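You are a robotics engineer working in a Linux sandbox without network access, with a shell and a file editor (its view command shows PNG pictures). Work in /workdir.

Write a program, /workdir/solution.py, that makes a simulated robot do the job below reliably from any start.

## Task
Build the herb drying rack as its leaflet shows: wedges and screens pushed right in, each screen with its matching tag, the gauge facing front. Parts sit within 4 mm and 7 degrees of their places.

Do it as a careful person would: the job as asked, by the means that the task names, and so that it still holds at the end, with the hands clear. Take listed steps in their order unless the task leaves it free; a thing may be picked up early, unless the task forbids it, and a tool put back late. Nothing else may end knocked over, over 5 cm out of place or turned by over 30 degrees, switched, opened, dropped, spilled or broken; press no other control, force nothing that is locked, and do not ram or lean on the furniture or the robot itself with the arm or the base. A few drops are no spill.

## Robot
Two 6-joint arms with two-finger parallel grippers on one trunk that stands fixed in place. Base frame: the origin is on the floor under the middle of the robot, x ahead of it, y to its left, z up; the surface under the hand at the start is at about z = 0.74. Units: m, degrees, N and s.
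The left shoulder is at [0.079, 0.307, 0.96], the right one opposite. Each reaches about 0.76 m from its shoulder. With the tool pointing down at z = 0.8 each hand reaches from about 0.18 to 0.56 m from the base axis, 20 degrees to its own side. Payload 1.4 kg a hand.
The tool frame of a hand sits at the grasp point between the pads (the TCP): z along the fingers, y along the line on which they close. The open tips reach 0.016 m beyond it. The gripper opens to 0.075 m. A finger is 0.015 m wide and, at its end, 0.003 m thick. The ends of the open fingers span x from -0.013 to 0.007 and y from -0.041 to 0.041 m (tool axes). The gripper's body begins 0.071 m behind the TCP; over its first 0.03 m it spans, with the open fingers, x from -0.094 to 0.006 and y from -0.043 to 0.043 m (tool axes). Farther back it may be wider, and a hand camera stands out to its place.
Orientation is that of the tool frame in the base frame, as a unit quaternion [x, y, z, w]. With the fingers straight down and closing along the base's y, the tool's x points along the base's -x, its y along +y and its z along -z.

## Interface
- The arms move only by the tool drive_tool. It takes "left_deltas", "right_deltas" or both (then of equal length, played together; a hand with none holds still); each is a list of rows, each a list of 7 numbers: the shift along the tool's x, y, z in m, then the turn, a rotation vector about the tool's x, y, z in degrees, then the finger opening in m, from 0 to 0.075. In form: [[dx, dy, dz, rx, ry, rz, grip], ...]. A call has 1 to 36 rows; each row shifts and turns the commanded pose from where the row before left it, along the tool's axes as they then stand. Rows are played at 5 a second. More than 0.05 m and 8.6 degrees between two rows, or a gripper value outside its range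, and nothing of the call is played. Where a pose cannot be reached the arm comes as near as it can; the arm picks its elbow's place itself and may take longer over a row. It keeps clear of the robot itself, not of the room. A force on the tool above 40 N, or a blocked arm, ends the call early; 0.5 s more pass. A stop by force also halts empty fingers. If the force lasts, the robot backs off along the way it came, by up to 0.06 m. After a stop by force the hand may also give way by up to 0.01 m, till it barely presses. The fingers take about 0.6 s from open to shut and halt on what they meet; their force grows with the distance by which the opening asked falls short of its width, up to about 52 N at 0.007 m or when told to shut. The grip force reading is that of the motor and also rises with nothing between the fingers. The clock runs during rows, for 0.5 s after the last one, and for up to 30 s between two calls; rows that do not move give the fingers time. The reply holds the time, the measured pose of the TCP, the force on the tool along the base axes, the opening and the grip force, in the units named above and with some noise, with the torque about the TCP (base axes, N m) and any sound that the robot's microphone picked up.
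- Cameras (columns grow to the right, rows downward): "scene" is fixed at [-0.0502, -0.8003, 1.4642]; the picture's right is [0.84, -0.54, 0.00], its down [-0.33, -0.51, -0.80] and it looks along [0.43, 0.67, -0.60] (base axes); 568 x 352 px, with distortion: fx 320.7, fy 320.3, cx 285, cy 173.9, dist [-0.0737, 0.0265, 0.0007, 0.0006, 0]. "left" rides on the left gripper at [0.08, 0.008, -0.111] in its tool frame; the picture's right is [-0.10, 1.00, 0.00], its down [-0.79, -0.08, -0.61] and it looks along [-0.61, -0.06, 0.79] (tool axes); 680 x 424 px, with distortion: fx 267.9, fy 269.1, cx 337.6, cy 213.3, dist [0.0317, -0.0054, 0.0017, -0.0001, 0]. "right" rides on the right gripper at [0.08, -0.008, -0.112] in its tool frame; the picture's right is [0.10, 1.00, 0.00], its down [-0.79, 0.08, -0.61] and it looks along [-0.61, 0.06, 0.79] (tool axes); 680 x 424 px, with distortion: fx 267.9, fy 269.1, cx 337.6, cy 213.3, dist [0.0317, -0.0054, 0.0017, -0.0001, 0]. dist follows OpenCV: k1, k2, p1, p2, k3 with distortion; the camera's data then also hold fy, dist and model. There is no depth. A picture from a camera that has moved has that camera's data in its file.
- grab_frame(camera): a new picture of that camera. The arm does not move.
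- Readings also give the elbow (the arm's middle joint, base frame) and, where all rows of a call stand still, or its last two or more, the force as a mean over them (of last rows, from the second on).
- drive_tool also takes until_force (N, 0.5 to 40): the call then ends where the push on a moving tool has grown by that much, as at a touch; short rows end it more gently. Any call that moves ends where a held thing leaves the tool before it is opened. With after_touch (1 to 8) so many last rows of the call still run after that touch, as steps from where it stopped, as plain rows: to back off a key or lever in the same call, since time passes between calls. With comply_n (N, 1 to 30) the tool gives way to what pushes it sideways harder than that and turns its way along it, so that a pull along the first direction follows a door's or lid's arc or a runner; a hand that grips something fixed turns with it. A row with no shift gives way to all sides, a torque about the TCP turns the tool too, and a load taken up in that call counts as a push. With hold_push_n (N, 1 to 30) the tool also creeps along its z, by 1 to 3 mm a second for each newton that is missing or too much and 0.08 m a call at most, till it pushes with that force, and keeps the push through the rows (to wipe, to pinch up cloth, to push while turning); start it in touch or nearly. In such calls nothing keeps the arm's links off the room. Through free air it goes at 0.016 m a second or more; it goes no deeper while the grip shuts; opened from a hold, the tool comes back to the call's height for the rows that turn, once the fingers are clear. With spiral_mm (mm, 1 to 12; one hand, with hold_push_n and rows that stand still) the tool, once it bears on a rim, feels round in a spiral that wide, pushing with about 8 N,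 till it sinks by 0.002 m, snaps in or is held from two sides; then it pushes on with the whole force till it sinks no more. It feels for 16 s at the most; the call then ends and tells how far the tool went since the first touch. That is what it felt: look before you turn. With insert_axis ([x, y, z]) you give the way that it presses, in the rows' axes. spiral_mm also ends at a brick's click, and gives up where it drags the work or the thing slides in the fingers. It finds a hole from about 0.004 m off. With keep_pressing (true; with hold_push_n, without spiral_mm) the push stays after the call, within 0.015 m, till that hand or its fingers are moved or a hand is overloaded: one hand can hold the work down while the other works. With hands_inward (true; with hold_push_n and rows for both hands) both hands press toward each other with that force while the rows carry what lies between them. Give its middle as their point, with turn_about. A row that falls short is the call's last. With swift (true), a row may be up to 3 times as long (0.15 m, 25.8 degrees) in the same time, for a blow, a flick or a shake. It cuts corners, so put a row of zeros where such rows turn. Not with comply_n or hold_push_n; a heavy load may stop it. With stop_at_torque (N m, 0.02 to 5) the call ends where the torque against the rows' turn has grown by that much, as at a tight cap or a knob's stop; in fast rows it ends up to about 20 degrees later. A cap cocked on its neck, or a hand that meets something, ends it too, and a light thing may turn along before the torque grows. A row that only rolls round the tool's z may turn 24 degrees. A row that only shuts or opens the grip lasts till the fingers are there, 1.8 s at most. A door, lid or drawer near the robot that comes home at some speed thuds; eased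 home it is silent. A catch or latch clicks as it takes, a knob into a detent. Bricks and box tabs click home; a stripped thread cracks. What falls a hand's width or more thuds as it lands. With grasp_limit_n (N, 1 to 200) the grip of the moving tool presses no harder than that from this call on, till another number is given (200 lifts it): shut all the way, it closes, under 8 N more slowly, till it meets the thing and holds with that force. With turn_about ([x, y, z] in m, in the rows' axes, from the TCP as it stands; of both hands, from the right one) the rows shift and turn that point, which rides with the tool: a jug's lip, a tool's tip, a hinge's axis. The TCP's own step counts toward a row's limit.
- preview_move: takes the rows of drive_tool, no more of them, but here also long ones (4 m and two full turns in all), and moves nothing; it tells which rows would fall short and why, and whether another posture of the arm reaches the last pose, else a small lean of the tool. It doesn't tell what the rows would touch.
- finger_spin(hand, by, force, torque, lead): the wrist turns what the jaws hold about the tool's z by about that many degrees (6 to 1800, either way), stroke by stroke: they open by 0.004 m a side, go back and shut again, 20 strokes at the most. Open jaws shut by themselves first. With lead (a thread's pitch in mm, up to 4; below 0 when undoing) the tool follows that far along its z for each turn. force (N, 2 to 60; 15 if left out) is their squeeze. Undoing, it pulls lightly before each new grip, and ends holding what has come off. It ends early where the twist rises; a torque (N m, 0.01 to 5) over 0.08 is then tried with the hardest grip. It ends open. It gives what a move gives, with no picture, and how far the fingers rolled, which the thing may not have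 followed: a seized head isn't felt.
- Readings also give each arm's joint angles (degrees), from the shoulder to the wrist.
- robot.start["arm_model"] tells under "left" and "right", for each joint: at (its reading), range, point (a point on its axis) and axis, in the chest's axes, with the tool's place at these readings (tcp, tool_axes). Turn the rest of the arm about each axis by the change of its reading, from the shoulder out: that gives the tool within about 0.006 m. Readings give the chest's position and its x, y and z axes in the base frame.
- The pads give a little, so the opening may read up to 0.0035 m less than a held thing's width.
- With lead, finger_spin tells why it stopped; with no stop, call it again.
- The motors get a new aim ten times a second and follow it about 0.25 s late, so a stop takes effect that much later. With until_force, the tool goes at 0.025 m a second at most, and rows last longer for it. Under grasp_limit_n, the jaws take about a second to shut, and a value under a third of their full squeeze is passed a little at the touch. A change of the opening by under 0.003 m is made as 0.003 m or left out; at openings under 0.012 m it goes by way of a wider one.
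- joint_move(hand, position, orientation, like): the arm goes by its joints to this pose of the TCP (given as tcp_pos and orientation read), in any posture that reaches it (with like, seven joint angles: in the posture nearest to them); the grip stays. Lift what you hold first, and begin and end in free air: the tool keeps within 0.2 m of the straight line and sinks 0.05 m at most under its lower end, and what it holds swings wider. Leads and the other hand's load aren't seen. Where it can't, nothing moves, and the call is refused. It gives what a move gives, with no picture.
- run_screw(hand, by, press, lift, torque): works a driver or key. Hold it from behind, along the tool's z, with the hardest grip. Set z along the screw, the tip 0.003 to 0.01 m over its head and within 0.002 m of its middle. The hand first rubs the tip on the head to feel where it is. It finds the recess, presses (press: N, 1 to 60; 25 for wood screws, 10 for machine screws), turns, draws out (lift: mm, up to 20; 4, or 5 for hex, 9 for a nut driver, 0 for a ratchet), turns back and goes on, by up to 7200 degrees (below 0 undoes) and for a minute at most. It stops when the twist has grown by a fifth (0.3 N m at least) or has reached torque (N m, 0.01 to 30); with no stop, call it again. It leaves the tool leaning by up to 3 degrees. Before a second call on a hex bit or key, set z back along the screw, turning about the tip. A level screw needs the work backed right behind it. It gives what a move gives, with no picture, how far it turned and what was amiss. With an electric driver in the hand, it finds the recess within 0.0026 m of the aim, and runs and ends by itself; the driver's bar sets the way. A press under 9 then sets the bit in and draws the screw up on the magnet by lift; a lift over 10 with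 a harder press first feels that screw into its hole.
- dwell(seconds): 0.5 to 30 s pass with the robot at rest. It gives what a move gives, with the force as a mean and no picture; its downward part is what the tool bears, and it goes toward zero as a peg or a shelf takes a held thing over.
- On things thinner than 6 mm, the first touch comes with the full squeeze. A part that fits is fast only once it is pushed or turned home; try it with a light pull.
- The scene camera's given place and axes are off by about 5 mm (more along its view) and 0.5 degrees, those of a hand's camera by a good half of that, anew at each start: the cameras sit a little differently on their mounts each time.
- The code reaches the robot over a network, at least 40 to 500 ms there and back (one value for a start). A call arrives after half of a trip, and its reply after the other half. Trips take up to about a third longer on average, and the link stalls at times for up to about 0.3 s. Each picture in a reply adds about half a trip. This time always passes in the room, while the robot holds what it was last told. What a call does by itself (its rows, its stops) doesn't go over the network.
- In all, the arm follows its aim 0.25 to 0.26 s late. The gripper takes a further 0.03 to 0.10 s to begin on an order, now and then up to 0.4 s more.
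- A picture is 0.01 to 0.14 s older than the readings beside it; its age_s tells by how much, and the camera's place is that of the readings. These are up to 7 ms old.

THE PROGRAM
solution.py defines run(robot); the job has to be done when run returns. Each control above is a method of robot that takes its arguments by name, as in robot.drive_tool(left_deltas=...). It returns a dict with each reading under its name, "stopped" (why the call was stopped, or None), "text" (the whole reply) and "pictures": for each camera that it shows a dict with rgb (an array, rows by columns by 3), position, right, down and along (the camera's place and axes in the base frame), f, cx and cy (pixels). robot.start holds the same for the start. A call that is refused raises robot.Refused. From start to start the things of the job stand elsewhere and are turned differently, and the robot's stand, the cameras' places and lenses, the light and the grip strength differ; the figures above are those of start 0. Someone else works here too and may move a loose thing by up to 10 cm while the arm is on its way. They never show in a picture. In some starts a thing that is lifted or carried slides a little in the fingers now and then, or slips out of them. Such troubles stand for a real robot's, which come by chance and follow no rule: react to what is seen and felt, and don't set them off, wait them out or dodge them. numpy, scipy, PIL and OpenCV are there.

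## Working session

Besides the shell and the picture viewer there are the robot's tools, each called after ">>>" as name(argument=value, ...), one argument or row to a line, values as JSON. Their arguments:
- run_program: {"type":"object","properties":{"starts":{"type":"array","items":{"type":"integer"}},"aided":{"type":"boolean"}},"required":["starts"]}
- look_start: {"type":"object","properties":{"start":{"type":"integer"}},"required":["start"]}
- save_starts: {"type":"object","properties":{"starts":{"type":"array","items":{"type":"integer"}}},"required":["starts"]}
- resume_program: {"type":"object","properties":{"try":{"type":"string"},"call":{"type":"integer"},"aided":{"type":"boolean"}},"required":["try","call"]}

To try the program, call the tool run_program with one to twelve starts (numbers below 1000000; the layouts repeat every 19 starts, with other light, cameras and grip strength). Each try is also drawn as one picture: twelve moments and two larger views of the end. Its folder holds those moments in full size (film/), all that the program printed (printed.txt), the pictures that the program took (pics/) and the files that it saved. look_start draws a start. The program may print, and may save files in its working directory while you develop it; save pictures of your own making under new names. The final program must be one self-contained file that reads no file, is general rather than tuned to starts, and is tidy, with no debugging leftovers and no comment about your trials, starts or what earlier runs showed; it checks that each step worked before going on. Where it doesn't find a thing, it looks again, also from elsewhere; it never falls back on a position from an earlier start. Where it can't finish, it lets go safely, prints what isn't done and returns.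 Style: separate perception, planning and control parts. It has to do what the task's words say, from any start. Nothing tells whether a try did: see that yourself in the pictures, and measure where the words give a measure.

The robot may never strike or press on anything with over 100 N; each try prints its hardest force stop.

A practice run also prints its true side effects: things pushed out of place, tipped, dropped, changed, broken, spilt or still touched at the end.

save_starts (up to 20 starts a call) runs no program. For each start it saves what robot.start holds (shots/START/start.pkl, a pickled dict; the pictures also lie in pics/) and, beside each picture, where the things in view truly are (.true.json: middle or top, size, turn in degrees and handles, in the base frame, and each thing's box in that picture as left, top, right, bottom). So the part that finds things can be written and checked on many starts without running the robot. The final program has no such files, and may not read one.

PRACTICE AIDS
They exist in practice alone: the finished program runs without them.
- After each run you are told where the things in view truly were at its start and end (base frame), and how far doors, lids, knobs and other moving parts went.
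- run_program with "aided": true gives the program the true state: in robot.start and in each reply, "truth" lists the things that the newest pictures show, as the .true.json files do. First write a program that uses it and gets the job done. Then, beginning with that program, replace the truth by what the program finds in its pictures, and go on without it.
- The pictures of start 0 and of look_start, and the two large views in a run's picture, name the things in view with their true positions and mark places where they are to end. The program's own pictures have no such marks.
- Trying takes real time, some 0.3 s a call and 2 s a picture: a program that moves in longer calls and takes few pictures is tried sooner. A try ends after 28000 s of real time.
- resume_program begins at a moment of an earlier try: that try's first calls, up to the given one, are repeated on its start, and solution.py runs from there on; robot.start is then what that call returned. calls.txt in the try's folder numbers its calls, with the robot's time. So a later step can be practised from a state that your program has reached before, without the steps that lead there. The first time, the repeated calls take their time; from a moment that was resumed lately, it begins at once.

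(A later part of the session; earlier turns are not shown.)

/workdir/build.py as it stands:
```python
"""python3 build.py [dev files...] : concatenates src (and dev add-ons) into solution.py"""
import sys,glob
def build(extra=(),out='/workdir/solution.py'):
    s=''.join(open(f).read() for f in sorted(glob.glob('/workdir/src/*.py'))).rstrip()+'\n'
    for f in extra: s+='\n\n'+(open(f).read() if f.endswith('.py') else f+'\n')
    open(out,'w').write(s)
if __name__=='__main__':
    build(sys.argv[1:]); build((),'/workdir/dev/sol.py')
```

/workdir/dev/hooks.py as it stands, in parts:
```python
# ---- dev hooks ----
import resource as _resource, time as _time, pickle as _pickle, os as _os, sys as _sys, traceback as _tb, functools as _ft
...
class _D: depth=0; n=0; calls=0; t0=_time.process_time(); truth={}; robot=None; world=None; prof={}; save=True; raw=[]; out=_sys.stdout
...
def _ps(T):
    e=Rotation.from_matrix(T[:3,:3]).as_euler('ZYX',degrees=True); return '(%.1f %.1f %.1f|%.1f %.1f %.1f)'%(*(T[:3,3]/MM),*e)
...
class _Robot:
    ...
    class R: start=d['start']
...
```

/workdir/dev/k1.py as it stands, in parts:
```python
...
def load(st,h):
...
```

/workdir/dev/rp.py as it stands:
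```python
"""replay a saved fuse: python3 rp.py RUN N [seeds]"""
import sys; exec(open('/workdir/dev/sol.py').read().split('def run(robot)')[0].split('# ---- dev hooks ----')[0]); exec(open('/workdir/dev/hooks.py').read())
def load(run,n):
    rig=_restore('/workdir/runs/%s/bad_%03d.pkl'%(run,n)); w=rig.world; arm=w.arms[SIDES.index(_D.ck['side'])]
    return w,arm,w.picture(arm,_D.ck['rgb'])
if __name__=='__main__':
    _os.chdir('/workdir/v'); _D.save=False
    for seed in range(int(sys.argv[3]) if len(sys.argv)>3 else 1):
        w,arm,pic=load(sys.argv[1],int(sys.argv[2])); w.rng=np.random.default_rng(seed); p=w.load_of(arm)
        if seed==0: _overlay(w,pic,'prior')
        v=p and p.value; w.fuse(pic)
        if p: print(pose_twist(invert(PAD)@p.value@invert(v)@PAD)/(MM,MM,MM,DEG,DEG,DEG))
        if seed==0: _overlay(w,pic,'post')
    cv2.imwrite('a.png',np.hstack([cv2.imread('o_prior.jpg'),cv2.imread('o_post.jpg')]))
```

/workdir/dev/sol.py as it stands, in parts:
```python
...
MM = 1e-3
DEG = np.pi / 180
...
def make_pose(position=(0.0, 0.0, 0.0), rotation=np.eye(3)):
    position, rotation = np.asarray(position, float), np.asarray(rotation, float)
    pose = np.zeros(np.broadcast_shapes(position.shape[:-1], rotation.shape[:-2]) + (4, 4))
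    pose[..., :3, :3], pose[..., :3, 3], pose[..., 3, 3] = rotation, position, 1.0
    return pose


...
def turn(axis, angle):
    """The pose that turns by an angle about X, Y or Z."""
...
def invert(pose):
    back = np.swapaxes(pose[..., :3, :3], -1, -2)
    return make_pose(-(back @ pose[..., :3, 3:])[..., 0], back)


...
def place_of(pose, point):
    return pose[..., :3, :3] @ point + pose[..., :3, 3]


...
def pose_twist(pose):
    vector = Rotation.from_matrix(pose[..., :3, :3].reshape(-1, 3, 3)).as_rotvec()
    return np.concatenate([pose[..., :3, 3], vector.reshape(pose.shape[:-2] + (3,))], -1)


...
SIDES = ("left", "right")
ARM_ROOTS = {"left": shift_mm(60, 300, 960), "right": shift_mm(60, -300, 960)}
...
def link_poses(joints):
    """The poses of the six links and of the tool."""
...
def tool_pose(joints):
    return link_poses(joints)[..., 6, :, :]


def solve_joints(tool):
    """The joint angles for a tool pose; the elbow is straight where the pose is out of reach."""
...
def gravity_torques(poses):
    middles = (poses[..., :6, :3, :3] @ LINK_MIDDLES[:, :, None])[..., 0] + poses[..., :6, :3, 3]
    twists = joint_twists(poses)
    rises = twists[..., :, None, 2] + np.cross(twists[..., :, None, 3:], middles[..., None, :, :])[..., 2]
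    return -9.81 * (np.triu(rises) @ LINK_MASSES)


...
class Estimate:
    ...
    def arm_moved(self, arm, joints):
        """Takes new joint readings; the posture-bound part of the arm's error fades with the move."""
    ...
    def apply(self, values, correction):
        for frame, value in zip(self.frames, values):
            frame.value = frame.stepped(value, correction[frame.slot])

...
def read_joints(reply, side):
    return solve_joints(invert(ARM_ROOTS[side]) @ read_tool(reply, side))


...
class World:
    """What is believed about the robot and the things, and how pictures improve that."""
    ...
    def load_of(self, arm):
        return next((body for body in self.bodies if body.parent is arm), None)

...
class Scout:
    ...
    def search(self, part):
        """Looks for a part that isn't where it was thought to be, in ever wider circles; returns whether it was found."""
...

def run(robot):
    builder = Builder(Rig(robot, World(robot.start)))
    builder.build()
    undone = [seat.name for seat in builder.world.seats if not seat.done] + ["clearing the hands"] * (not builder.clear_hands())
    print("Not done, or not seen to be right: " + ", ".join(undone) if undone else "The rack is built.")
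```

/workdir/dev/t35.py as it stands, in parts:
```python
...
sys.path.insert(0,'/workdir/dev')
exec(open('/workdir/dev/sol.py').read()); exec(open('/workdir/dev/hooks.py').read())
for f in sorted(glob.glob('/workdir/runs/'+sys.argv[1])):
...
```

View /workdir/v/a.png

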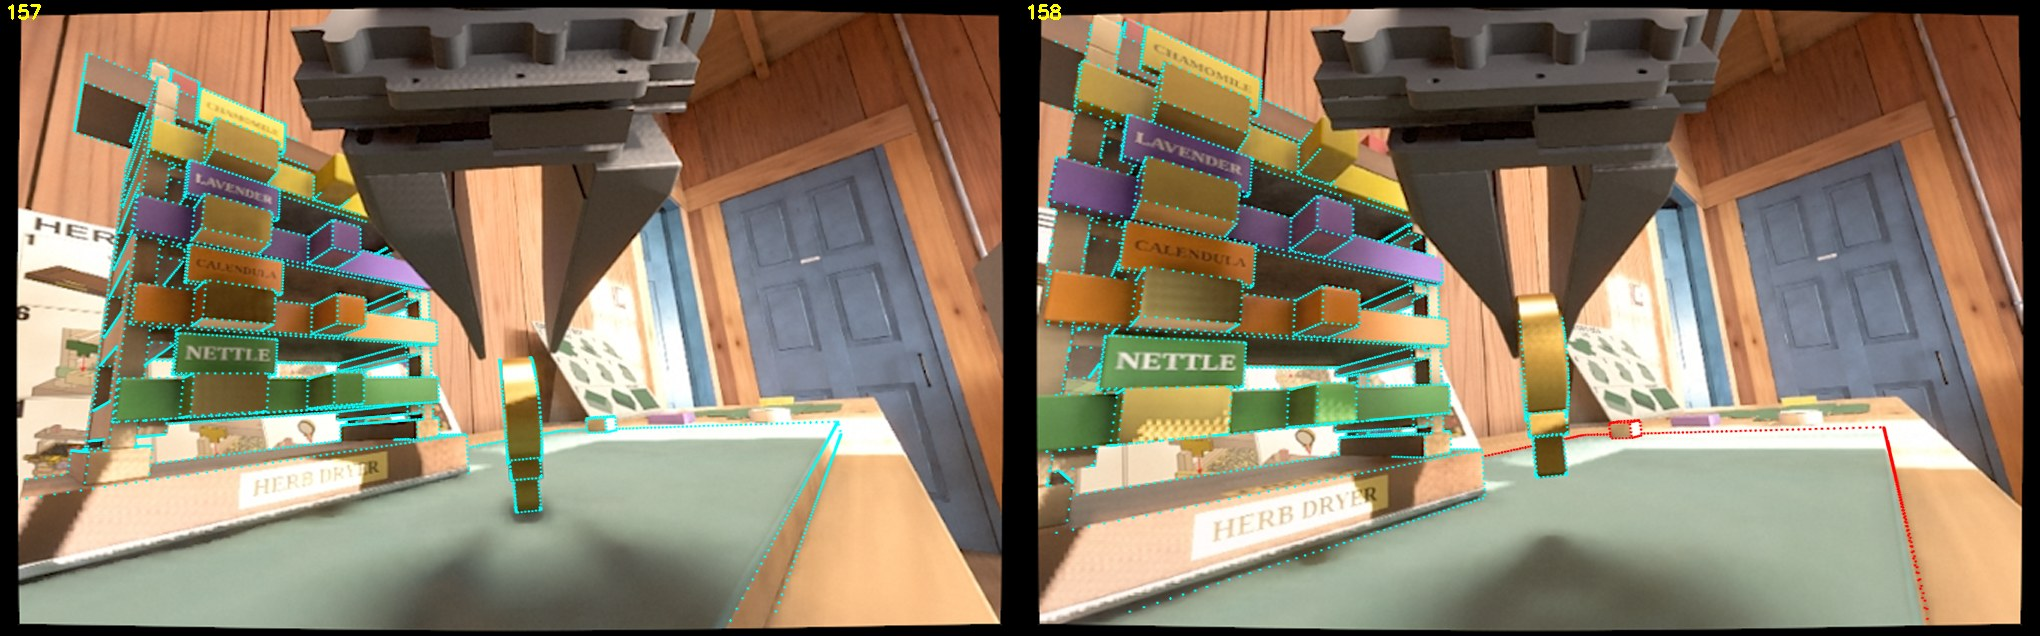

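```bash
cd /workdir; export OMP_NUM_THREADS=1 OPENBLAS_NUM_THREADS=1; ls runs/038_start7/pics | head -4; ls runs/038_start7/pics | wc -l; cat runs/038_start7/pics/$(ls runs/038_start7/pics | grep json | tail -1); sed -n 1,70p src/30_arm.py
```

```text
000_left.json
000_left.png
000_right.json
000_right.png
454
{"position": [0.3227, -0.2435, 1.0101], "right": [-0.1266, 0.9833, -0.1308], "down": [-0.1896, 0.1055, 0.9762], "along": [0.9736, 0.1484, 0.1731], "f": 267.9, "cx": 337.6, "cy": 213.3, "fy": 269.1, "dist": [0.0317, -0.0054, 0.0017, -0.0001, 0], "model": "radial", "age_s": 0.036}# ==================================================================================================
# Arms.  Joint angles are counted from the pose with the upper arm upright and the hand ahead, and
# poses are given from the point where the first joint's axis meets the height of the shoulder.
# ==================================================================================================

SIDES = ("left", "right")
ARM_ROOTS = {"left": shift_mm(60, 300, 960), "right": shift_mm(60, -300, 960)}
LINKS = np.array([[0, 0, 0], [20, 0, 0], [0, 0, 264], [245, 0, 60], [74, 0, 0], [0, 0, 0]]) * MM
JOINT_AXES = np.array([Z, Y, Y, Y, Z, X])
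JOINT_LIMITS = np.array([[-148, 148], [-88, 118], [-88, 85], [-88, 88], [-88, 88], [-118, 118]]) * DEG
WRIST_TO_TOOL = shift_mm(166.3, 0, -44.1) @ turn(Y, np.pi / 2)
FULL_OPENING = 75 * MM


def link_poses(joints):
    """The poses of the six links and of the tool."""
    pose, poses = np.eye(4), []
    for i in range(6):
        pose = pose @ make_pose(LINKS[i]) @ turn(JOINT_AXES[i], joints[..., i])
        poses.append(pose)
    return np.stack([*poses, pose @ WRIST_TO_TOOL], -3)


def tool_pose(joints):
    return link_poses(joints)[..., 6, :, :]


def solve_joints(tool):
    """The joint angles for a tool pose; the elbow is straight where the pose is out of reach."""
    wrist = tool @ invert(WRIST_TO_TOOL)
    place = wrist[..., :3, 3]
    heading = np.arctan2(place[..., 1], place[..., 0])
    m = turn(Z, -heading) @ wrist
    swing = np.arcsin(np.clip(m[..., 1, 0], -1, 1))
    dip = np.arctan2(-m[..., 2, 0], m[..., 0, 0])
    roll = np.arctan2(-m[..., 1, 2], m[..., 1, 1])
    out = length(place[..., :2]) - LINKS[1, 0] - LINKS[4, 0] * np.cos(dip)
    up = place[..., 2] + LINKS[4, 0] * np.sin(dip)
    upper, fore = length(LINKS[2]), length(LINKS[3])
    bend = np.arccos(np.clip((out ** 2 + up ** 2 - upper ** 2 - fore ** 2) / (2 * upper * fore), -1, 1))
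    shoulder = np.arctan2(out, up) - np.arctan2(fore * np.sin(bend), upper + fore * np.cos(bend))
    elbow = bend - np.arctan2(LINKS[3, 0], LINKS[3, 2])
    return np.stack([heading, shoulder, elbow, dip - shoulder - elbow, swing, roll], -1)


def joint_room(joints):
    """How far the joints are from their stops and the elbow from being stretched."""
    stops = np.minimum(joints - JOINT_LIMITS[:, 0], JOINT_LIMITS[:, 1] - joints).min(-1)
    return np.minimum(stops, (joints[..., 2] + np.arctan2(LINKS[3, 0], LINKS[3, 2])) / 2 - 4 * DEG)


def joint_twists(poses):
    """The twist of the tool, about the arm's root, for a turn of each joint."""
    axes = (poses[..., :6, :3, :3] @ JOINT_AXES[:, :, None])[..., 0]
    return np.concatenate([np.cross(poses[..., :6, :3, 3], axes), axes], -1)


LINK_MASSES = np.array([0, 1.0, 0.9, 0.45, 0.4, 0.6])
LINK_MIDDLES = np.array([[0, 0, 0], [0, 0, 132], [122, 0, 30], [37, 0, 20], [0, 0, 0], [76, 0, -4]]) * MM


def gravity_torques(poses):
    middles = (poses[..., :6, :3, :3] @ LINK_MIDDLES[:, :, None])[..., 0] + poses[..., :6, :3, 3]
    twists = joint_twists(poses)
    rises = twists[..., :, None, 2] + np.cross(twists[..., :, None, 3:], middles[..., None, :, :])[..., 2]
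    return -9.81 * (np.triu(rises) @ LINK_MASSES)


# A joint's true angle differs from its reading by an offset, by sag under the torque that it bears,
# by backlash and by a remainder that changes from posture to posture.  These are the terms' usual
```

```bash
cd /workdir; export OMP_NUM_THREADS=1 OPENBLAS_NUM_THREADS=1; cat > dev/t38.py <<'E'
import sys,glob,json,re; exec(open('/workdir/dev/sol.py').read().split('def run(robot)')[0].split('# ---- dev hooks ----')[0]); import pickle
np.set_printoptions(precision=0,suppress=True,linewidth=200)
for run in sys.argv[1:]:
    st=pickle.load(open('/workdir/runs/%s/start.pkl'%run,'rb')); w=World(st)
    log=[l for l in open('/workdir/runs/%s/log.txt'%run) if re.search(r' pic \d+ ',l)]
    fs=[f for f in sorted(glob.glob('/workdir/runs/%s/pics/*.json'%run)) if '/000_' not in f]
    for f,l in zip(fs[::-1],log[::-1]):
        d=json.load(open(f)); side='left' if 'left' in f else 'right'; a=w.arms[SIDES.index(side)]
        cam=make_pose(d['position'],Rotation.from_matrix(np.column_stack([d['right'],d['down'],d['along']])).as_matrix())
        q=solve_joints(invert(ARM_ROOTS[side])@cam@invert(a.camera.value))
        if abs(q[4])>40*DEG: print(run,side,q/DEG,'%.2f'%gravity_torques(link_poses(q))[4],' '.join(l.split()[1:7]))
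E
cd dev; python3 t38.py 038_start7 | grep left | head -60
```

```text
038_start7 right [-21.  16.  55. -10.  54. -51.] -0.31 c991 pic 216 left OK 0.95
038_start7 right [-29.  16.  54.  -0.  57. -63.] -0.34 c989 pic 215 left OK 0.92
038_start7 right [ 46.   4.  42. -34. -54.  -9.] 0.08 c980 pic 211 left OK 0.83
038_start7 left [-36.  54. -61.  42. -48.  33.] 0.19 c974 pic 208 left OK 0.87
038_start7 left [-35.  54. -58.  38. -49.  31.] 0.18 c969 pic 206 left OK 0.86
038_start7 left [-35.  54. -58.  38. -49.  31.] 0.18 c963 pic 205 left OK 0.84
038_start7 right [ 31.  -9.  49. -23. -49.  53.] 0.09 c952 pic 203 left OK 0.93
038_start7 left [-35.  54. -59.  37. -49.  30.] 0.18 c948 pic 201 left OK 0.92
038_start7 right [ -0.   1.  27.  21.  47. -22.] -0.24 c946 pic 200 left OK 0.92
038_start7 left [-36.  52. -52.  30. -50.  30.] 0.17 c944 pic 199 left OK 0.88
038_start7 left [-35.  55. -62.  40. -48.  30.] 0.18 c936 pic 195 right OK 0.83
038_start7 left [-35.  50. -55.  38. -49.  32.] 0.18 c932 pic 193 right OK 0.79
038_start7 left [-35.  50. -55.  38. -49.  32.] 0.18 c930 pic 192 left OK 0.82
038_start7 left [-35.  49. -48.  33. -49.  30.] 0.18 c923 pic 189 right OK 0.82
038_start7 left [-35.  49. -48.  33. -49.  30.] 0.18 c914 pic 188 left OK 0.92
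038_start7 right [ 44.  23.  34.  38. -53.  97.] 0.34 c892 pic 184 left OK 0.90
038_start7 right [-15.  23.  73. -79.  49.  34.] -0.11 c857 pic 178 left OK -0.01
038_start7 right [-14.  13.  76. -74.  42.  39.] -0.08 c782 pic 164 left OK 0.47
038_start7 right [-14.  14.  76. -74.  42.  39.] -0.08 c781 pic 163 left OK 0.45
038_start7 left [-69.  45.   4. -17.  64. -37.] -0.22 c686 pic 148 right OK 0.89
038_start7 left [-66.  49.   2. -23.  61. -31.] -0.18 c684 pic 147 left OK 0.91
038_start7 left [-70.  44.   6. -18.  64. -37.] -0.21 c682 pic 146 left OK 1.07
038_start7 left [-62.  30.  51. -81.  50. -19.] 0.00 c608 pic 131 left OK 1.01
038_start7 left [-67.  49.  -3.   2.  56. -48.] -0.26 c582 pic 126 right OK 0.76
038_start7 left [-64.  52.  -6.  -4.  54. -43.] -0.24 c576 pic 125 right OK 0.70
038_start7 left [-68.  48.  -1.  -0.  57. -48.] -0.26 c572 pic 124 right OK 0.96
038_start7 right [ 11.  23.  42.  18. -50.  82.] 0.32 c521 pic 114 left OK 0.98
038_start7 right [  9.  36. -32.  70.  54. -68.] -0.33 c446 pic 97 left OK 0.77
038_start7 right [  9.  37. -33.  71.  54. -70.] -0.34 c427 pic 94 left OK 0.88
038_start7 right [-40.  48.  -1.  15.  48. -52.] -0.28 c417 pic 91 left OK 0.96
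038_start7 left [-41.  25.   4.   4. -43.  92.] 0.16 c386 pic 83 right OK 0.90
038_start7 left [-41.  25.   4.   4. -43.  92.] 0.16 c377 pic 82 right OK 0.89
038_start7 left [-41.  25.   4.   4. -43.  92.] 0.16 c376 pic 81 right OK 0.90
038_start7 left [-41.  25.   4.   4. -43.  92.] 0.16 c373 pic 80 right OK 1.29
038_start7 right [  7.  42. -44.  84.  47. -77.] -0.31 c330 pic 75 left OK 0.86
038_start7 left [-71.  52. -20. -20.  69. -16.] -0.08 c248 pic 63 right OK 0.90
038_start7 left [-61.  25.   6. -23.  64. -32.] -0.05 c181 pic 53 left OK 0.95
038_start7 left [-74.  66. -39.  12.  71. -80.] -0.26 c170 pic 49 right OK 0.85
038_start7 left [-61.  35. -19.  31.  64. -98.] -0.28 c162 pic 48 right OK 0.90
038_start7 left [-64.  28. -10.  31.  68. -42.] -0.31 c156 pic 47 left OK 0.90
038_start7 left [-60.  42. -35.  32.  54.  13.] -0.23 c154 pic 46 right OK 0.76
038_start7 left [-69.  37.   0.  -4.  64. -36.] -0.21 c140 pic 45 left OK 0.84
038_start7 left [-65.  39.  -0. -12.  60. -30.] -0.17 c138 pic 44 right OK 1.15
038_start7 left [-69.  35.   3.  -7.  63. -35.] -0.20 c127 pic 42 right OK 0.98
038_start7 right [ -3.  -5.  50. -26.  52. -52.] -0.11 c121 pic 40 left OK 0.77
038_start7 right [-13.  33.  38. -32.  52.  -4.] -0.22 c101 pic 36 left OK 0.97
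038_start7 left [-64.  58. -36. -17.  63. -11.] -0.04 c74 pic 31 left OK 0.87
```

```bash
cd /workdir; cp solution.py /tmp/dev_solution_038.py; cat > solution.py <<'E'
import numpy as np, pickle
from scipy.spatial.transform import Rotation as R
def run(robot):
    out=[]
    def rec(rep):
        g=robot.grab_frame(camera='left'); t=[t for t in g['truth'] if isinstance(t,dict) and 'gauge' in t['name']]
        out.append(({k:v for k,v in rep.items() if k.startswith('left')},t)); print(rep['left_joint angles'],rep['left_tcp_pos'],rep['left_elbow'],t and (t[0]['centre'],t[0]['yaw'],t[0]['tilt']),rep['stopped'])
        pickle.dump(out,open('exp.pkl','wb')); return rep
    rep=rec(robot.dwell(seconds=1))
    def move(d,a,n=3):
        r=R.from_quat(rep['left_orientation']).inv()
        return rec(robot.drive_tool(left_deltas=[[*(r.apply(d)/n).tolist(),*(r.apply([0,0,a])/n).tolist(),0.0]]*n+[[0]*7]))
    for d,a in [((0,0,.02),0),((-.02,.02,.03),0),((-.04,.03,0),0),((-.04,.03,0),0),((0,0,0),15),((0,0,0),15),((0,0,0),15),((0,0,0),15),((0,0,0),20),((0,0,0),20)]:
        rep=move(np.array(d,float),a)
E
```

```text
(no output)
```

>>> resume_program(
  try="038_start7",
  call=747,
  aided=true,
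)

```text
start 7: the program ran to its end; ended at 1646 s after 22 calls; force stops 0; side effects: dr gauge is still touched; picture: runs/039_start7/film.png
truly, at the start (base frame, m): side frame middle [0.522, 0.252, 0.872], turned -91.0 degrees; side frame middle [0.522, 0.2, 0.872], turned 89.0 degrees; top bar middle [0.475, -0.469, 0.76], turned -1.0 degrees; wedge key middle [0.332, -0.211, 0.764], turned 18.0 degrees; wedge key middle [0.541, -0.531, 0.764], turned -153.0 degrees; humidity gauge middle [0.334, -0.581, 0.758], turned -13.0 degrees; nettle screen middle [0.335, -0.342, 0.76], turned -165.0 degrees; nettle tag middle [0.317, 0.197, 0.771], turned -91.0 degrees; calendula screen middle [0.513, 0.066, 0.76], turned -91.0 degrees; calendula tag middle [0.317, 0.259, 0.771], turned -91.0 degrees; lavender screen middle [0.353, 0.068, 0.76], turned -91.0 degrees; lavender tag middle [0.387, 0.196, 0.771], turned -91.0 degrees; chamomile screen middle [0.508, -0.344, 0.76], turned -91.0 degrees; chamomile tag middle [0.387, 0.258, 0.771], turned -91.0 degrees; teal work board middle [0.428, -0.138, 0.757], turned -91.0 degrees; rack base middle [0.503, -0.139, 0.765], turned -91.0 degrees
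truly, at the end (base frame, m): side frame middle [0.505, -0.069, 0.876], turned -91.0 degrees; side frame middle [0.503, -0.209, 0.876], turned 89.0 degrees; top bar middle [0.504, -0.139, 0.964], turned 90.0 degrees; wedge key middle [0.503, -0.212, 0.985], turned 89.0 degrees; wedge key middle [0.505, -0.067, 0.985], turned -90.0 degrees; humidity gauge middle [0.412, -0.042, 1.063], turned 8.0 degrees; nettle screen middle [0.486, -0.139, 0.808], turned -91.0 degrees; calendula screen middle [0.487, -0.14, 0.846], turned -91.0 degrees; lavender screen middle [0.486, -0.137, 0.884], turned -91.0 degrees; lavender tag middle [0.438, -0.092, 0.895], turned -90.0 degrees; chamomile screen middle [0.485, -0.139, 0.922], turned -92.0 degrees; chamomile tag middle [0.439, -0.093, 0.933], turned -92.0 degrees; rack base middle [0.503, -0.139, 0.765], turned -91.0 degrees; teal work board middle [0.428, -0.138, 0.757], turned -91.0 degrees
[34.7, 48.7, 0.0, 41.8, 32.6, 40.7, -30.0] [0.4977, -0.1393, 1.0519] [0.239, 0.176, 1.134] ([0.496, -0.138, 1.003], -90.0, 3) None
[34.5, 50.8, 0.0, 32.7, 39.3, 40.7, -30.4] [0.4973, -0.1368, 1.0746] [0.245, 0.1731, 1.127] ([0.491, -0.137, 1.026], -91.0, 3) None
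[34.4, 43.4, 0.0, 39.3, 41.4, 40.4, -31.2] [0.4754, -0.1206, 1.0997] [0.226, 0.186, 1.1518] ([0.472, -0.121, 1.052], -91.0, 2) None
[34.1, 27.0, 0.0, 66.1, 31.4, 40.3, -31.3] [0.4364, -0.0903, 1.0979] [0.176, 0.2222, 1.195] ([0.443, -0.087, 1.053], -91.0, 2) None
[33.6, 14.7, 0.0, 82.9, 27.3, 39.7, -31.9] [0.3963, -0.059, 1.099] [0.1321, 0.252, 1.2148] ([0.402, -0.057, 1.055], -91.0, 2) None
[37.1, 7.4, 0.0, 93.8, 15.0, 55.7, -19.2] [0.3972, -0.0573, 1.0988] [0.103, 0.2668, 1.2221] ([0.407, -0.053, 1.051], -76.0, 1) None
[42.2, 3.4, 0.0, 99.5, 9.5, 73.9, -10.5] [0.3966, -0.0579, 1.0968] [0.0869, 0.276, 1.2241] ([0.408, -0.051, 1.046], -61.0, 3) None
[48.0, 2.5, 0.0, 100.7, 8.2, 92.9, -2.6] [0.3963, -0.0583, 1.0968] [0.0811, 0.2762, 1.2237] ([0.41, -0.05, 1.046], -47.0, 5) None
[53.7, 4.2, 0.0, 98.4, 10.2, 112.3, 5.0] [0.3952, -0.0567, 1.0997] [0.0829, 0.268, 1.2231] ([0.411, -0.046, 1.05], -32.0, 7) None
[59.6, 12.2, 0.0, 86.7, 21.7, 135.5, 19.2] [0.396, -0.0585, 1.1014] [0.0981, 0.2339, 1.218] ([0.413, -0.046, 1.056], -12.0, 9) None
[62.6, 28.3, 0.0, 59.4, 54.7, 152.4, 45.9] [0.3956, -0.0582, 1.1016] [0.127, 0.1711, 1.192] ([0.412, -0.042, 1.063], 8.0, 10) None
```

```bash
cd /workdir; export OMP_NUM_THREADS=1 OPENBLAS_NUM_THREADS=1; cat > dev/t39.py <<'E'
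import sys; exec(open('/workdir/dev/rp.py').read().split("if __name__")[0])
_os.chdir('/workdir/v'); _D.save=False
w,arm,pic=load('038_start7',159); g=w.load_of(arm); R0=w.robot.pose
print('robot',_ps(invert(R0)), 'roots',[pose_twist(invert(ARM_ROOTS[a.side])@a.parent.value)/(MM,MM,MM,DEG,DEG,DEG) for a in w.arms])
true=make_pose(np.array([.428,-.1376,.752]))@turn(Z,-1*DEG)
for rep,t in _pickle.load(open('/workdir/runs/039_start7/exp.pkl','rb')):
    w.estimate.arm_moved(arm,read_joints(rep,'left'))
    P=true@g.pose
    print(arm.joints/DEG,(place_of(true,g.centre)-t[0]['centre'])/MM,'yaw %.1f'%(np.arctan2(P[1,0],P[0,0])/DEG-90),t[0]['yaw'],'tilt %.1f'%(np.arccos(P[2,2])/DEG),t[0]['tilt'],rep['left_force'],rep['left_moment'])
print(t)
E
cd dev; python3 t39.py; cd ..; python3 - <<'E'
import cv2,glob,numpy as np
fs=sorted(glob.glob('/workdir/runs/039_start7/pics/*left.png')); print(fs)
ims=[cv2.imread(f)[::-1,::-1] for f in fs[-11:-5]]
cv2.imwrite('/workdir/v/a.png',np.vstack([np.hstack(ims[:3]),np.hstack(ims[3:6])]))
E
```

```text
robot (419.9 -134.3 752.5|0.2 0.0 -0.0) roots [array([ 6.4, -0.1, -3.5,  0.1, -1.3,  0. ]), array([-9.6, -0.7, -1.5,  0. , -1.1,  0. ])]
[-34.7  48.8 -48.4  32.7 -49.3  30.1] [9.8 1.5 5.7] yaw -90.6 -90.0 tilt 0.5 3 [1.5, -0.5, -0.2] [-0.01, 0.0, 0.0]
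[-34.6  50.6 -56.9  39.1 -49.3  30.3] [13.8  1.4  5.4] yaw -90.6 -91.0 tilt 0.3 3 [-5.1, 3.0, -2.8] [0.0, -0.02, 0.02]
[-34.4  43.4 -50.6  41.3 -49.7  31.2] [9.5 1.1 5.1] yaw -91.2 -91.0 tilt 0.5 2 [-3.5, 0.9, -2.9] [-0.02, -0.02, 0.03]
[-34.1  27.  -23.8  31.2 -49.7  31.3] [-0.9 -1.7  2.8] yaw -91.0 -91.0 tilt 0.7 2 [1.4, -1.7, 0.6] [0.0, 0.05, 0.02]
[-33.6  14.7  -7.2  27.4 -50.4  31.9] [-0.1  0.   2.5] yaw -91.2 -91.0 tilt 0.6 2 [1.5, -1.0, 0.1] [0.04, 0.03, 0.05]
[-37.1   7.4   3.8  15.  -34.3  19.2] [-0.1  0.   2.5] yaw -76.0 -76.0 tilt 1.6 1 [1.6, -0.2, -0.1] [0.0, 0.02, 0.0]
[-42.2   3.5   9.4   9.6 -16.2  10.5] [ 0.7 -0.7  3.1] yaw -61.7 -61.0 tilt 3.7 3 [1.1, -0.8, 0.5] [0.03, 0.03, 0.0]
[-48.    2.6  10.7   8.2   2.8   2.7] [ 0.6 -0.3  2.5] yaw -47.1 -47.0 tilt 5.3 5 [1.4, -1.2, 0.7] [0.05, 0.04, -0.01]
[-53.7   4.1   8.5  10.1  22.2  -5. ] [ 0.8 -0.7  2.6] yaw -32.2 -32.0 tilt 7.1 7 [-2.9, 3.9, -2.2] [0.02, 0.02, 0.01]
[-59.6  12.3  -3.5  21.9  45.5 -19.2] [1.3 0.6 2.5] yaw -11.9 -12.0 tilt 8.7 9 [-0.5, 0.9, -0.9] [-0.04, -0.03, 0.0]
[-62.6  28.4 -30.8  54.9  62.4 -45.8] [1.5 0.2 1.9] yaw 8.1 8.0 tilt 9.3 10 [-1.1, 1.9, -1.6] [-0.03, 0.02, -0.01]
[{'name': 'humidity gauge', 'centre': [0.412, -0.042, 1.063], 'size': [0.044, 0.014, 0.062], 'yaw': 8.0, 'tilt': 10, 'foot_top_z': [1.029, 1.096]}]
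['/workdir/runs/039_start7/pics/809_left.png', '/workdir/runs/039_start7/pics/811_left.png', '/workdir/runs/039_start7/pics/813_left.png', '/workdir/runs/039_start7/pics/815_left.png', '/workdir/runs/039_start7/pics/817_left.png', '/workdir/runs/039_start7/pics/819_left.png', '/workdir/runs/039_start7/pics/821_left.png', '/workdir/runs/039_start7/pics/823_left.png', '/workdir/runs/039_start7/pics/825_left.png', '/workdir/runs/039_start7/pics/827_left.png', '/workdir/runs/039_start7/pics/829_left.png', '/workdir/runs/039_start7/pics/831_left.png']
```

View /workdir/v/a.png

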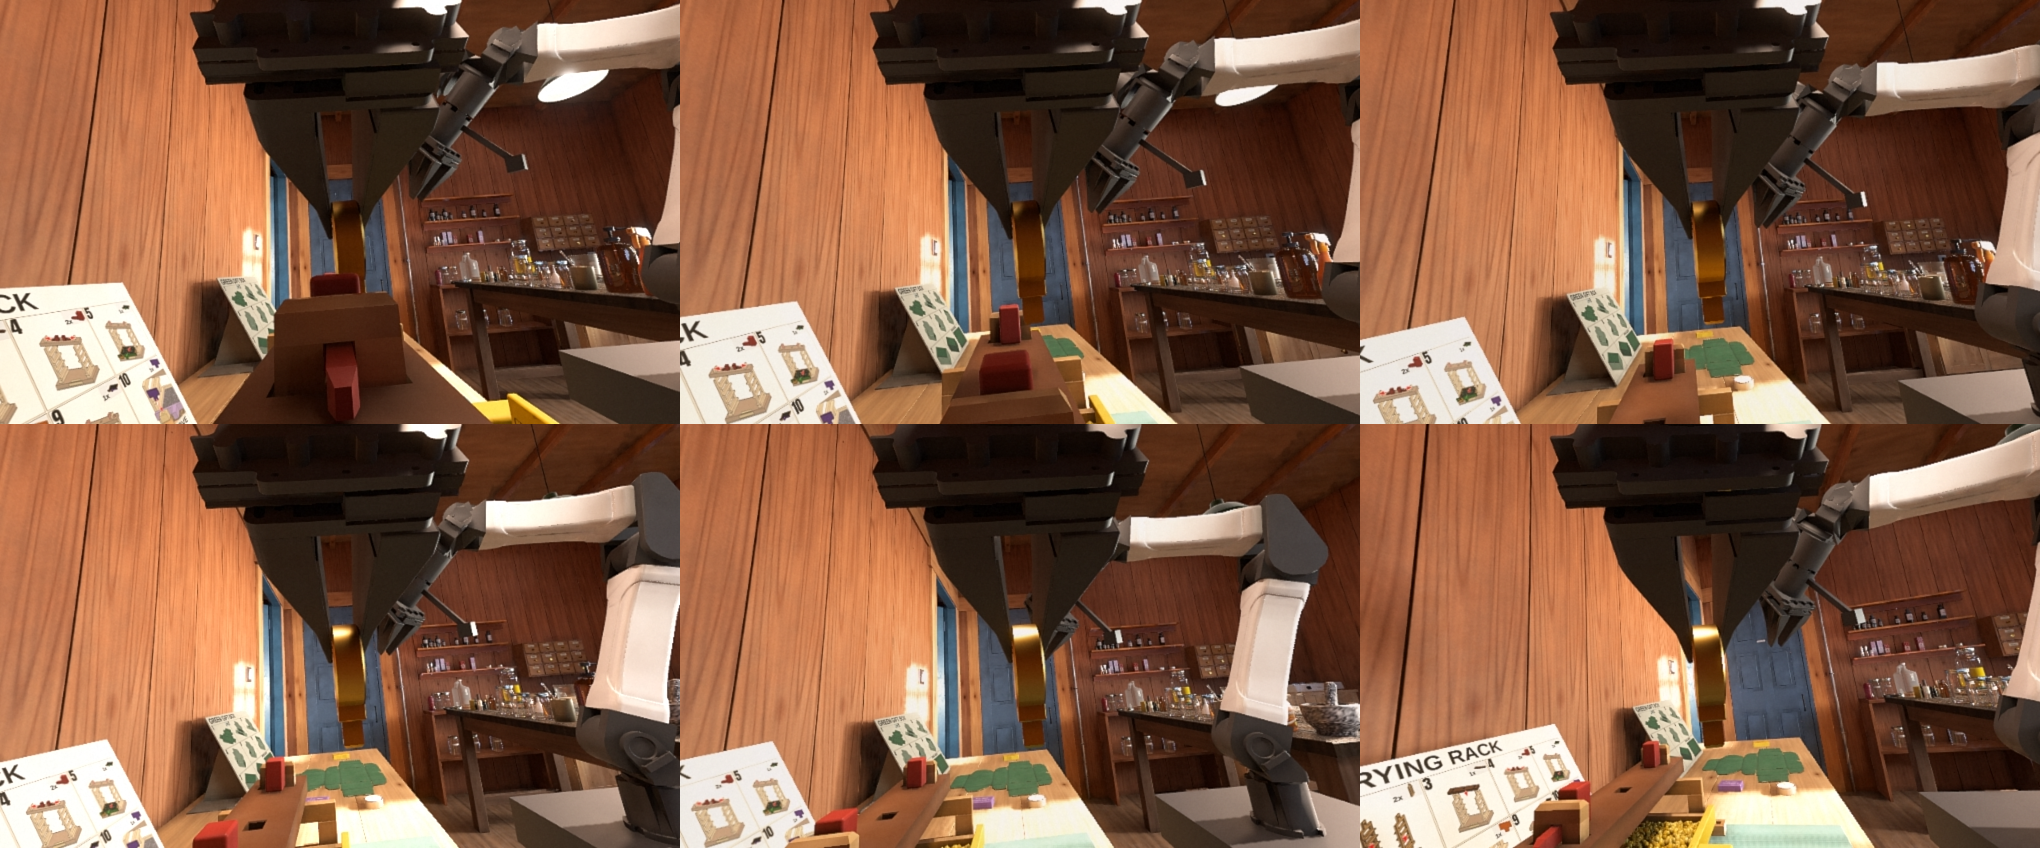

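```bash
cd /workdir; export OMP_NUM_THREADS=1 OPENBLAS_NUM_THREADS=1; cat > dev/t38.py <<'E'
import sys,glob,json,re,os; exec(open('/workdir/dev/sol.py').read().split('def run(robot)')[0].split('# ---- dev hooks ----')[0]); import pickle
np.set_printoptions(precision=0,suppress=True,linewidth=200)
rows=[]
for path in sorted(glob.glob('/workdir/runs/'+sys.argv[1]+'_start*')):
    run=os.path.basename(path)
    if not os.path.exists(path+'/start.pkl') or not os.path.exists(path+'/pics'): continue
    st=pickle.load(open(path+'/start.pkl','rb')); w=World(st)
    log=[l for l in open(path+'/log.txt') if re.search(r' pic \d+ ',l)]
    fs=sorted((f for f in glob.glob(path+'/pics/*.json') if '/000_' not in f),key=lambda f:int(os.path.basename(f).split('_')[0]))
    for f,l in zip(fs[::-1],log[::-1]):
        d=json.load(open(f)); side='left' if 'left' in f else 'right'; a=w.arms[SIDES.index(side)]
        assert side in l,(f,l)
        cam=make_pose(d['position'],Rotation.from_matrix(np.column_stack([d['right'],d['down'],d['along']])).as_matrix())
        q=solve_joints(invert(ARM_ROOTS[side])@cam@invert(a.camera.value))
        rows.append((run,side,q/DEG,float(l.split()[6]),' '.join(l.split()[1:7])))
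q=np.array([r[2] for r in rows]); s=np.array([r[3] for r in rows]); print(len(rows))
for j in range(6):
    e=np.arange(-120,121,15); print('j',j+1,' '.join('%d:%d/%d'%(a,((q[:,j]>=a)&(q[:,j]<a+15)&(s<0.5)).sum(),((q[:,j]>=a)&(q[:,j]<a+15)).sum()) for a in e if ((q[:,j]>=a)&(q[:,j]<a+15)).any()))
for r in rows:
    if r[3]<0.45: print(r[0],r[2],r[4])
E
cd dev; python3 t38.py '03[78]'
```

```text
Traceback (most recent call last):
  File "/workdir/dev/t38.py", line 12, in <module>
    assert side in l,(f,l)
           ^^^^^^^^^
AssertionError: ('/workdir/runs/037_start2/pics/224_left.json', '   80 c173    pic 44 right OK 0.68 topb -0.01/0.5/747\n')
```

```bash
cd /workdir; export OMP_NUM_THREADS=1 OPENBLAS_NUM_THREADS=1; cd dev; sed -i 's/        assert side in l,(f,l)/        if side not in l: break/' t38.py; python3 t38.py '03[78]'
```

```text
3235
j 1 -90:0/2 -75:0/139 -60:4/354 -45:10/503 -30:2/545 -15:11/475 0:5/461 15:4/340 30:3/213 45:1/135 60:0/68
j 2 -45:0/6 -30:1/62 -15:7/253 0:3/701 15:7/1037 30:8/827 45:11/297 60:3/52
j 3 -75:1/5 -60:9/103 -45:4/233 -30:3/296 -15:6/422 0:5/483 15:3/583 30:2/503 45:5/428 60:2/164 75:0/15
j 4 -90:0/24 -75:0/71 -60:2/121 -45:0/200 -30:2/257 -15:5/252 0:2/304 15:8/391 30:11/500 45:1/490 60:3/443 75:6/182
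j 5 -90:1/7 -75:0/27 -60:5/96 -45:5/212 -30:2/369 -15:10/879 0:3/713 15:3/420 30:3/260 45:6/197 60:2/51 75:0/4
j 6 -120:0/35 -105:1/72 -90:1/108 -75:3/128 -60:1/190 -45:4/357 -30:4/432 -15:4/379 0:7/358 15:5/323 30:5/285 45:0/216 60:2/113 75:0/104 90:3/92 105:0/43
037_start10 [ -2.  19.   9.  -1. -77. -38.] c122 pic 38 left OK 0.41
037_start10 [ -3.  26.  -5.  27. -48. -92.] c120 pic 37 left OK 0.41
037_start15 [-59.  -8.  52.  24. -14.  73.] c2036 pic 781 right UNMATCHED 0.00
037_start15 [-37.  -1.  48.  25. -32.  70.] c1968 pic 749 right UNMATCHED 0.00
037_start15 [-39. -16.  66.   7. -34.  98.] c1591 pic 566 right UNMATCHED 0.00
037_start15 [-50.  -8.  55.  24. -38.  34.] c1587 pic 564 right UNMATCHED 0.00
037_start15 [ 25.   7.  40.  42.  33. -79.] c1491 pic 520 left UNMATCHED 0.00
037_start15 [-34.  -2.  46.  36. -33.  91.] c1358 pic 455 right UNMATCHED 0.00
037_start15 [  9.  37.   3.   2. -23.  10.] c974 pic 274 right UNMATCHED 0.00
037_start17 [22. -1. -1. 81. -4. 21.] c4 pic 2 right OK 0.41
037_start2 [ 35. -13.  65. -58.  -5.   3.] c199 pic 49 right OK 0.24
037_start7 [-10.  35.   9.  17.  33.  -4.] c57 pic 25 right OK 0.37
038_start11 [31. 33. 16. 49. -4. 97.] c162 pic 43 right OK 0.39
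038_start11 [-12.  69. -52.  75.   1. -13.] c154 pic 42 right OK 0.18
038_start13 [22. -2. -1. 81. -4. 21.] c4 pic 2 right UNMATCHED 0.01
038_start3 [-33.   5.  -7.  83.   6. -33.] c3 pic 1 left UNMATCHED -0.08
038_start5 [-20.  52. -34.  -6. -42.   9.] c270 pic 59 left UNMATCHED 0.15
038_start5 [ -8.  49. -12.  18.  48.   1.] c62 pic 25 right OK 0.34
038_start5 [-53.  65. -48.  -5.  52.  -8.] c60 pic 24 left OK 0.43
038_start7 [-36.  54. -61.  42. -48.  33.] c857 pic 178 left OK -0.01
038_start7 [-35.  54. -58.  38. -49.  31.] c837 pic 176 left UNMATCHED -0.08
038_start7 [-35.  54. -58.  38. -49.  31.] c836 pic 175 left UNMATCHED -0.11
038_start7 [-35.  54. -59.  37. -49.  30.] c814 pic 171 left OK -0.03
038_start8 [-23.  60. -54.  64.  17. -58.] c472 pic 105 right UNMATCHED 0.44
038_start8 [-39.  31. -32.  44.  28. -22.] c145 pic 39 left OK 0.39
038_start8 [ 11.  50. -60.  78.  46. -67.] c143 pic 38 right OK 0.43
038_start9 [ 28.  27. -16.  36. -23.  30.] c250 pic 57 right OK 0.43
038_start9 [ 5. 21.  3. 18. -9. 12.] c82 pic 27 left UNMATCHED 0.33
038_start9 [ -1.  18.  22. -20.  -5.   4.] c51 pic 22 left OK 0.29
038_start9 [ -0.   5.  38. -23.  -5.   4.] c43 pic 21 left OK 0.28
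```

```bash
cd /workdir; python3 build.py >/dev/null; python3 - <<'E'
s=open('/workdir/solution.py').read().split('def run(robot)')[0]
s+='''
import pickle
def run(robot):
    out=[]
    def rec(rep):
        g=robot.grab_frame(camera='left'); t=[t for t in g['truth'] if isinstance(t,dict) and 'gauge' in t['name']]
        out.append(({k:v for k,v in rep.items() if k.startswith(('left','chest'))},t))
        if rep['stopped']: print(rep['stopped'])
        pickle.dump(out,open('exp.pkl','wb')); return rep
    rep=rec(robot.dwell(seconds=1)); print(rep['text'][:900])
    r=Rotation.from_quat(rep['left_orientation']).inv()
    rep=robot.drive_tool(left_deltas=[[*r.apply([-.004,.003,.012]).tolist(),0,0,0,0.0]]*4)
    q=read_joints(rep,'left')
    goals=[(-34,27,a,31,-49,31) for a in (-24,-32,-40,-46,-52,-58,-64)]+[(-34,a,-58,31,-49,31) for a in (10,35,45)]+[(-34,45,-58,31,a,31) for a in (-25,0,25)]+[(-34,40,-58,31,0,0),(-34,35,-58,60,0,0),(-15,35,-58,60,0,0),(-15,35,-40,60,0,0)]
    for g in np.array(goals)*DEG:
        P=tool_pose(np.linspace(q,g,13)); q=g
        tw=pose_twist(invert(P[:-1])@P[1:])/(1,1,1,DEG,DEG,DEG)
        rec(robot.drive_tool(left_deltas=[[*t,0.0] for t in tw.tolist()]+[[0]*7]))
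'''
open('/workdir/solution.py','w').write(s)
E
```

```text
(no output)
```

>>> resume_program(
  try="038_start7",
  call=747,
  aided=true,
)

```text
start 7: the program ran to its end; ended at 1691 s after 37 calls; force stops 0; side effects: dr gauge is still touched; picture: runs/040_start7/film.png
truly, at the start (base frame, m): side frame middle [0.522, 0.252, 0.872], turned -91.0 degrees; side frame middle [0.522, 0.2, 0.872], turned 89.0 degrees; top bar middle [0.475, -0.469, 0.76], turned -1.0 degrees; wedge key middle [0.332, -0.211, 0.764], turned 18.0 degrees; wedge key middle [0.541, -0.531, 0.764], turned -153.0 degrees; humidity gauge middle [0.334, -0.581, 0.758], turned -13.0 degrees; nettle screen middle [0.335, -0.342, 0.76], turned -165.0 degrees; nettle tag middle [0.317, 0.197, 0.771], turned -91.0 degrees; calendula screen middle [0.513, 0.066, 0.76], turned -91.0 degrees; calendula tag middle [0.317, 0.259, 0.771], turned -91.0 degrees; lavender screen middle [0.353, 0.068, 0.76], turned -91.0 degrees; lavender tag middle [0.387, 0.196, 0.771], turned -91.0 degrees; chamomile screen middle [0.508, -0.344, 0.76], turned -91.0 degrees; chamomile tag middle [0.387, 0.258, 0.771], turned -91.0 degrees; teal work board middle [0.428, -0.138, 0.757], turned -91.0 degrees; rack base middle [0.503, -0.139, 0.765], turned -91.0 degrees
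truly, at the end (base frame, m): side frame middle [0.505, -0.069, 0.876], turned -91.0 degrees; side frame middle [0.503, -0.209, 0.876], turned 89.0 degrees; top bar middle [0.504, -0.139, 0.964], turned 90.0 degrees; wedge key middle [0.503, -0.212, 0.985], turned 89.0 degrees; wedge key middle [0.505, -0.067, 0.985], turned -90.0 degrees; humidity gauge middle [0.537, 0.17, 1.001], turned -16.0 degrees; nettle screen middle [0.486, -0.139, 0.808], turned -91.0 degrees; calendula screen middle [0.487, -0.14, 0.846], turned -91.0 degrees; lavender screen middle [0.486, -0.137, 0.884], turned -91.0 degrees; lavender tag middle [0.438, -0.092, 0.895], turned -90.0 degrees; chamomile screen middle [0.485, -0.139, 0.922], turned -92.0 degrees; chamomile tag middle [0.439, -0.093, 0.933], turned -92.0 degrees; rack base middle [0.503, -0.139, 0.765], turned -91.0 degrees; teal work board middle [0.428, -0.138, 0.757], turned -91.0 degrees
time: 1629.0
left_tcp_pos: [0.4979, -0.1393, 1.0517]
left_orientation: [0.596, 0.568, -0.384, 0.418]
left_force: [1.1, -0.6, -0.9]
left_mean force: [0.98, -0.49, -0.12]
left_moment: [0.02, 0.0, 0.01]
left_grip_width: 0.013
left_finger_force: 53.4
left_joint angles: [34.7, 48.7, 0.0, 41.8, 32.6, 40.7, -30.0]
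left_elbow: [0.2388, 0.1761, 1.134]
right_tcp_pos: [0.3362, -0.4543, 1.1238]
right_orientation: [0.399, 0.801, -0.189, 0.405]
right_force: [0.2, 0.6, -0.7]
right_mean force: [0.27, 0.24, -0.4]
right_moment: [-0.05, 0.0, -0.01]
right_grip_width: 0.0231
right_finger_force: 0.1
right_joint angles: [-18.9, -19.0, 0.0, 99.7, 51.1, 115.5, 22.5]
right_elbow: [-0.0029, -0.279, 1.2099]
chest position: [-0.0001, 0.0001, 0.9601]
chest axes: [[1.0, 0.0, 0.0], [0.0, 1.0, 0.0], [0.0, 0.0, 1.0]]
```

```bash
cd /workdir/dev; export OMP_NUM_THREADS=1 OPENBLAS_NUM_THREADS=1; sed -i 's/039_start7/040_start7/; s/,rep\[.left_force.\],rep\[.left_moment.\]/,"dev",(place_of(true,arm.pose[:3,3])-rep["left_tcp_pos"])\/MM/' t39.py; python3 t39.py
```

```text
robot (419.9 -134.3 752.5|0.2 0.0 -0.0) roots [array([ 6.4, -0.1, -3.5,  0.1, -1.3,  0. ]), array([-9.6, -0.7, -1.5,  0. , -1.1,  0. ])]
[-34.7  48.8 -48.5  32.7 -49.3  30.1] [10.   1.4  5.5] yaw -90.6 -90.0 tilt 0.5 3 dev [  8.9   8.3 -21.5]
[-34.4  26.9 -24.5  31.7 -49.   31.2] [-0.8 -0.9  2.7] yaw -90.7 -90.0 tilt 0.7 2 dev [  6.6   7.  -20.6]
[-34.3  26.6 -33.1  32.6 -49.1  31.5] [-0.6 -0.6  2.8] yaw -90.6 -91.0 tilt 7.8 9 dev [  7.9   4.9 -22.3]
[-34.   26.7 -40.5  32.1 -49.4  31.4] [-0.7 -0.4  1.5] yaw -90.0 -92.0 tilt 15.5 17 dev [  9.4   2.8 -23.6]
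[-34.1  26.3 -45.6  31.3 -49.1  31.1] [-1.2 -0.8  3.5] yaw -88.8 -93.0 tilt 21.5 23 dev [ 11.2   1.8 -24.5]
[-34.1  26.9 -53.   32.2 -49.3  31.3] [ 0.5 -0.2  4.3] yaw -87.8 -95.0 tilt 27.6 29 dev [ 12.3  -0.1 -25. ]
[-34.   26.3 -57.7  31.5 -49.2  31.3] [3.4 0.9 3.5] yaw -86.1 -96.0 tilt 33.6 35 dev [ 13.1  -1.9 -25.4]
[-34.2  26.9 -64.9  32.3 -49.3  31.4] [4.7 1.6 4.9] yaw -84.3 -99.0 tilt 39.6 40 dev [ 15.2  -2.7 -25.4]
[-34.3   8.3 -55.3  30.1 -49.1  31. ] [-0.9  2.6  1.7] yaw -78.7 -104.0 tilt 50.6 52 dev [ 17.4  -4.2 -24.9]
[-34.2  35.  -60.1  32.8 -48.9  31.3] [7.3 1.  5.6] yaw -87.8 -94.0 tilt 26.0 27 dev [ 12.7   0.7 -25.2]
[-34.   43.9 -57.1  30.6 -49.1  31.1] [10.3  0.6 10.7] yaw -89.6 -92.0 tilt 16.1 16 dev [ 10.    2.4 -24.5]
[-34.2  43.9 -57.1  30.9 -25.3  31.1] [10.4 -0.1 11.5] yaw -69.7 -71.0 tilt 20.1 19 dev [ 10.2   3.7 -26.9]
[-34.1  44.6 -57.2  30.6  -0.5  31.1] [11.3 -1.4 10.7] yaw -48.8 -48.0 tilt 29.0 28 dev [  9.9   2.4 -26.6]
[-34.2  44.2 -57.2  30.3  24.4  31.2] [11.  -2.3 11. ] yaw -25.5 -25.0 tilt 38.8 38 dev [ 12.    1.6 -23.6]
[-34.2  40.3 -59.7  32.3   0.1   0.3] [11.9  0.8 12.2] yaw -34.6 -35.0 tilt 6.3 7 dev [ 11.1   2.1 -27.3]
[-34.2  33.7 -55.9  58.7  -0.1   0.1] [11.7 -0.3  8.6] yaw -34.9 -35.0 tilt 17.3 17 dev [  5.6   7.7 -20.7]
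[-15.2  34.3 -57.6  59.4  -0.4   0.2] [15.8  1.2 10. ] yaw -16.3 -16.0 tilt 16.7 16 dev [  4.9   1.4 -18.8]
[-15.2  34.5 -40.2  59.5  -0.4   0.2] [12.2 -0.6  6.2] yaw -16.3 -16.0 tilt 34.4 34 dev [  1.5   3.7 -13.1]
[{'name': 'humidity gauge', 'centre': [0.537, 0.17, 1.001], 'size': [0.044, 0.014, 0.062], 'yaw': -16.0, 'tilt': 34, 'foot_top_z': [0.963, 1.039]}]
```

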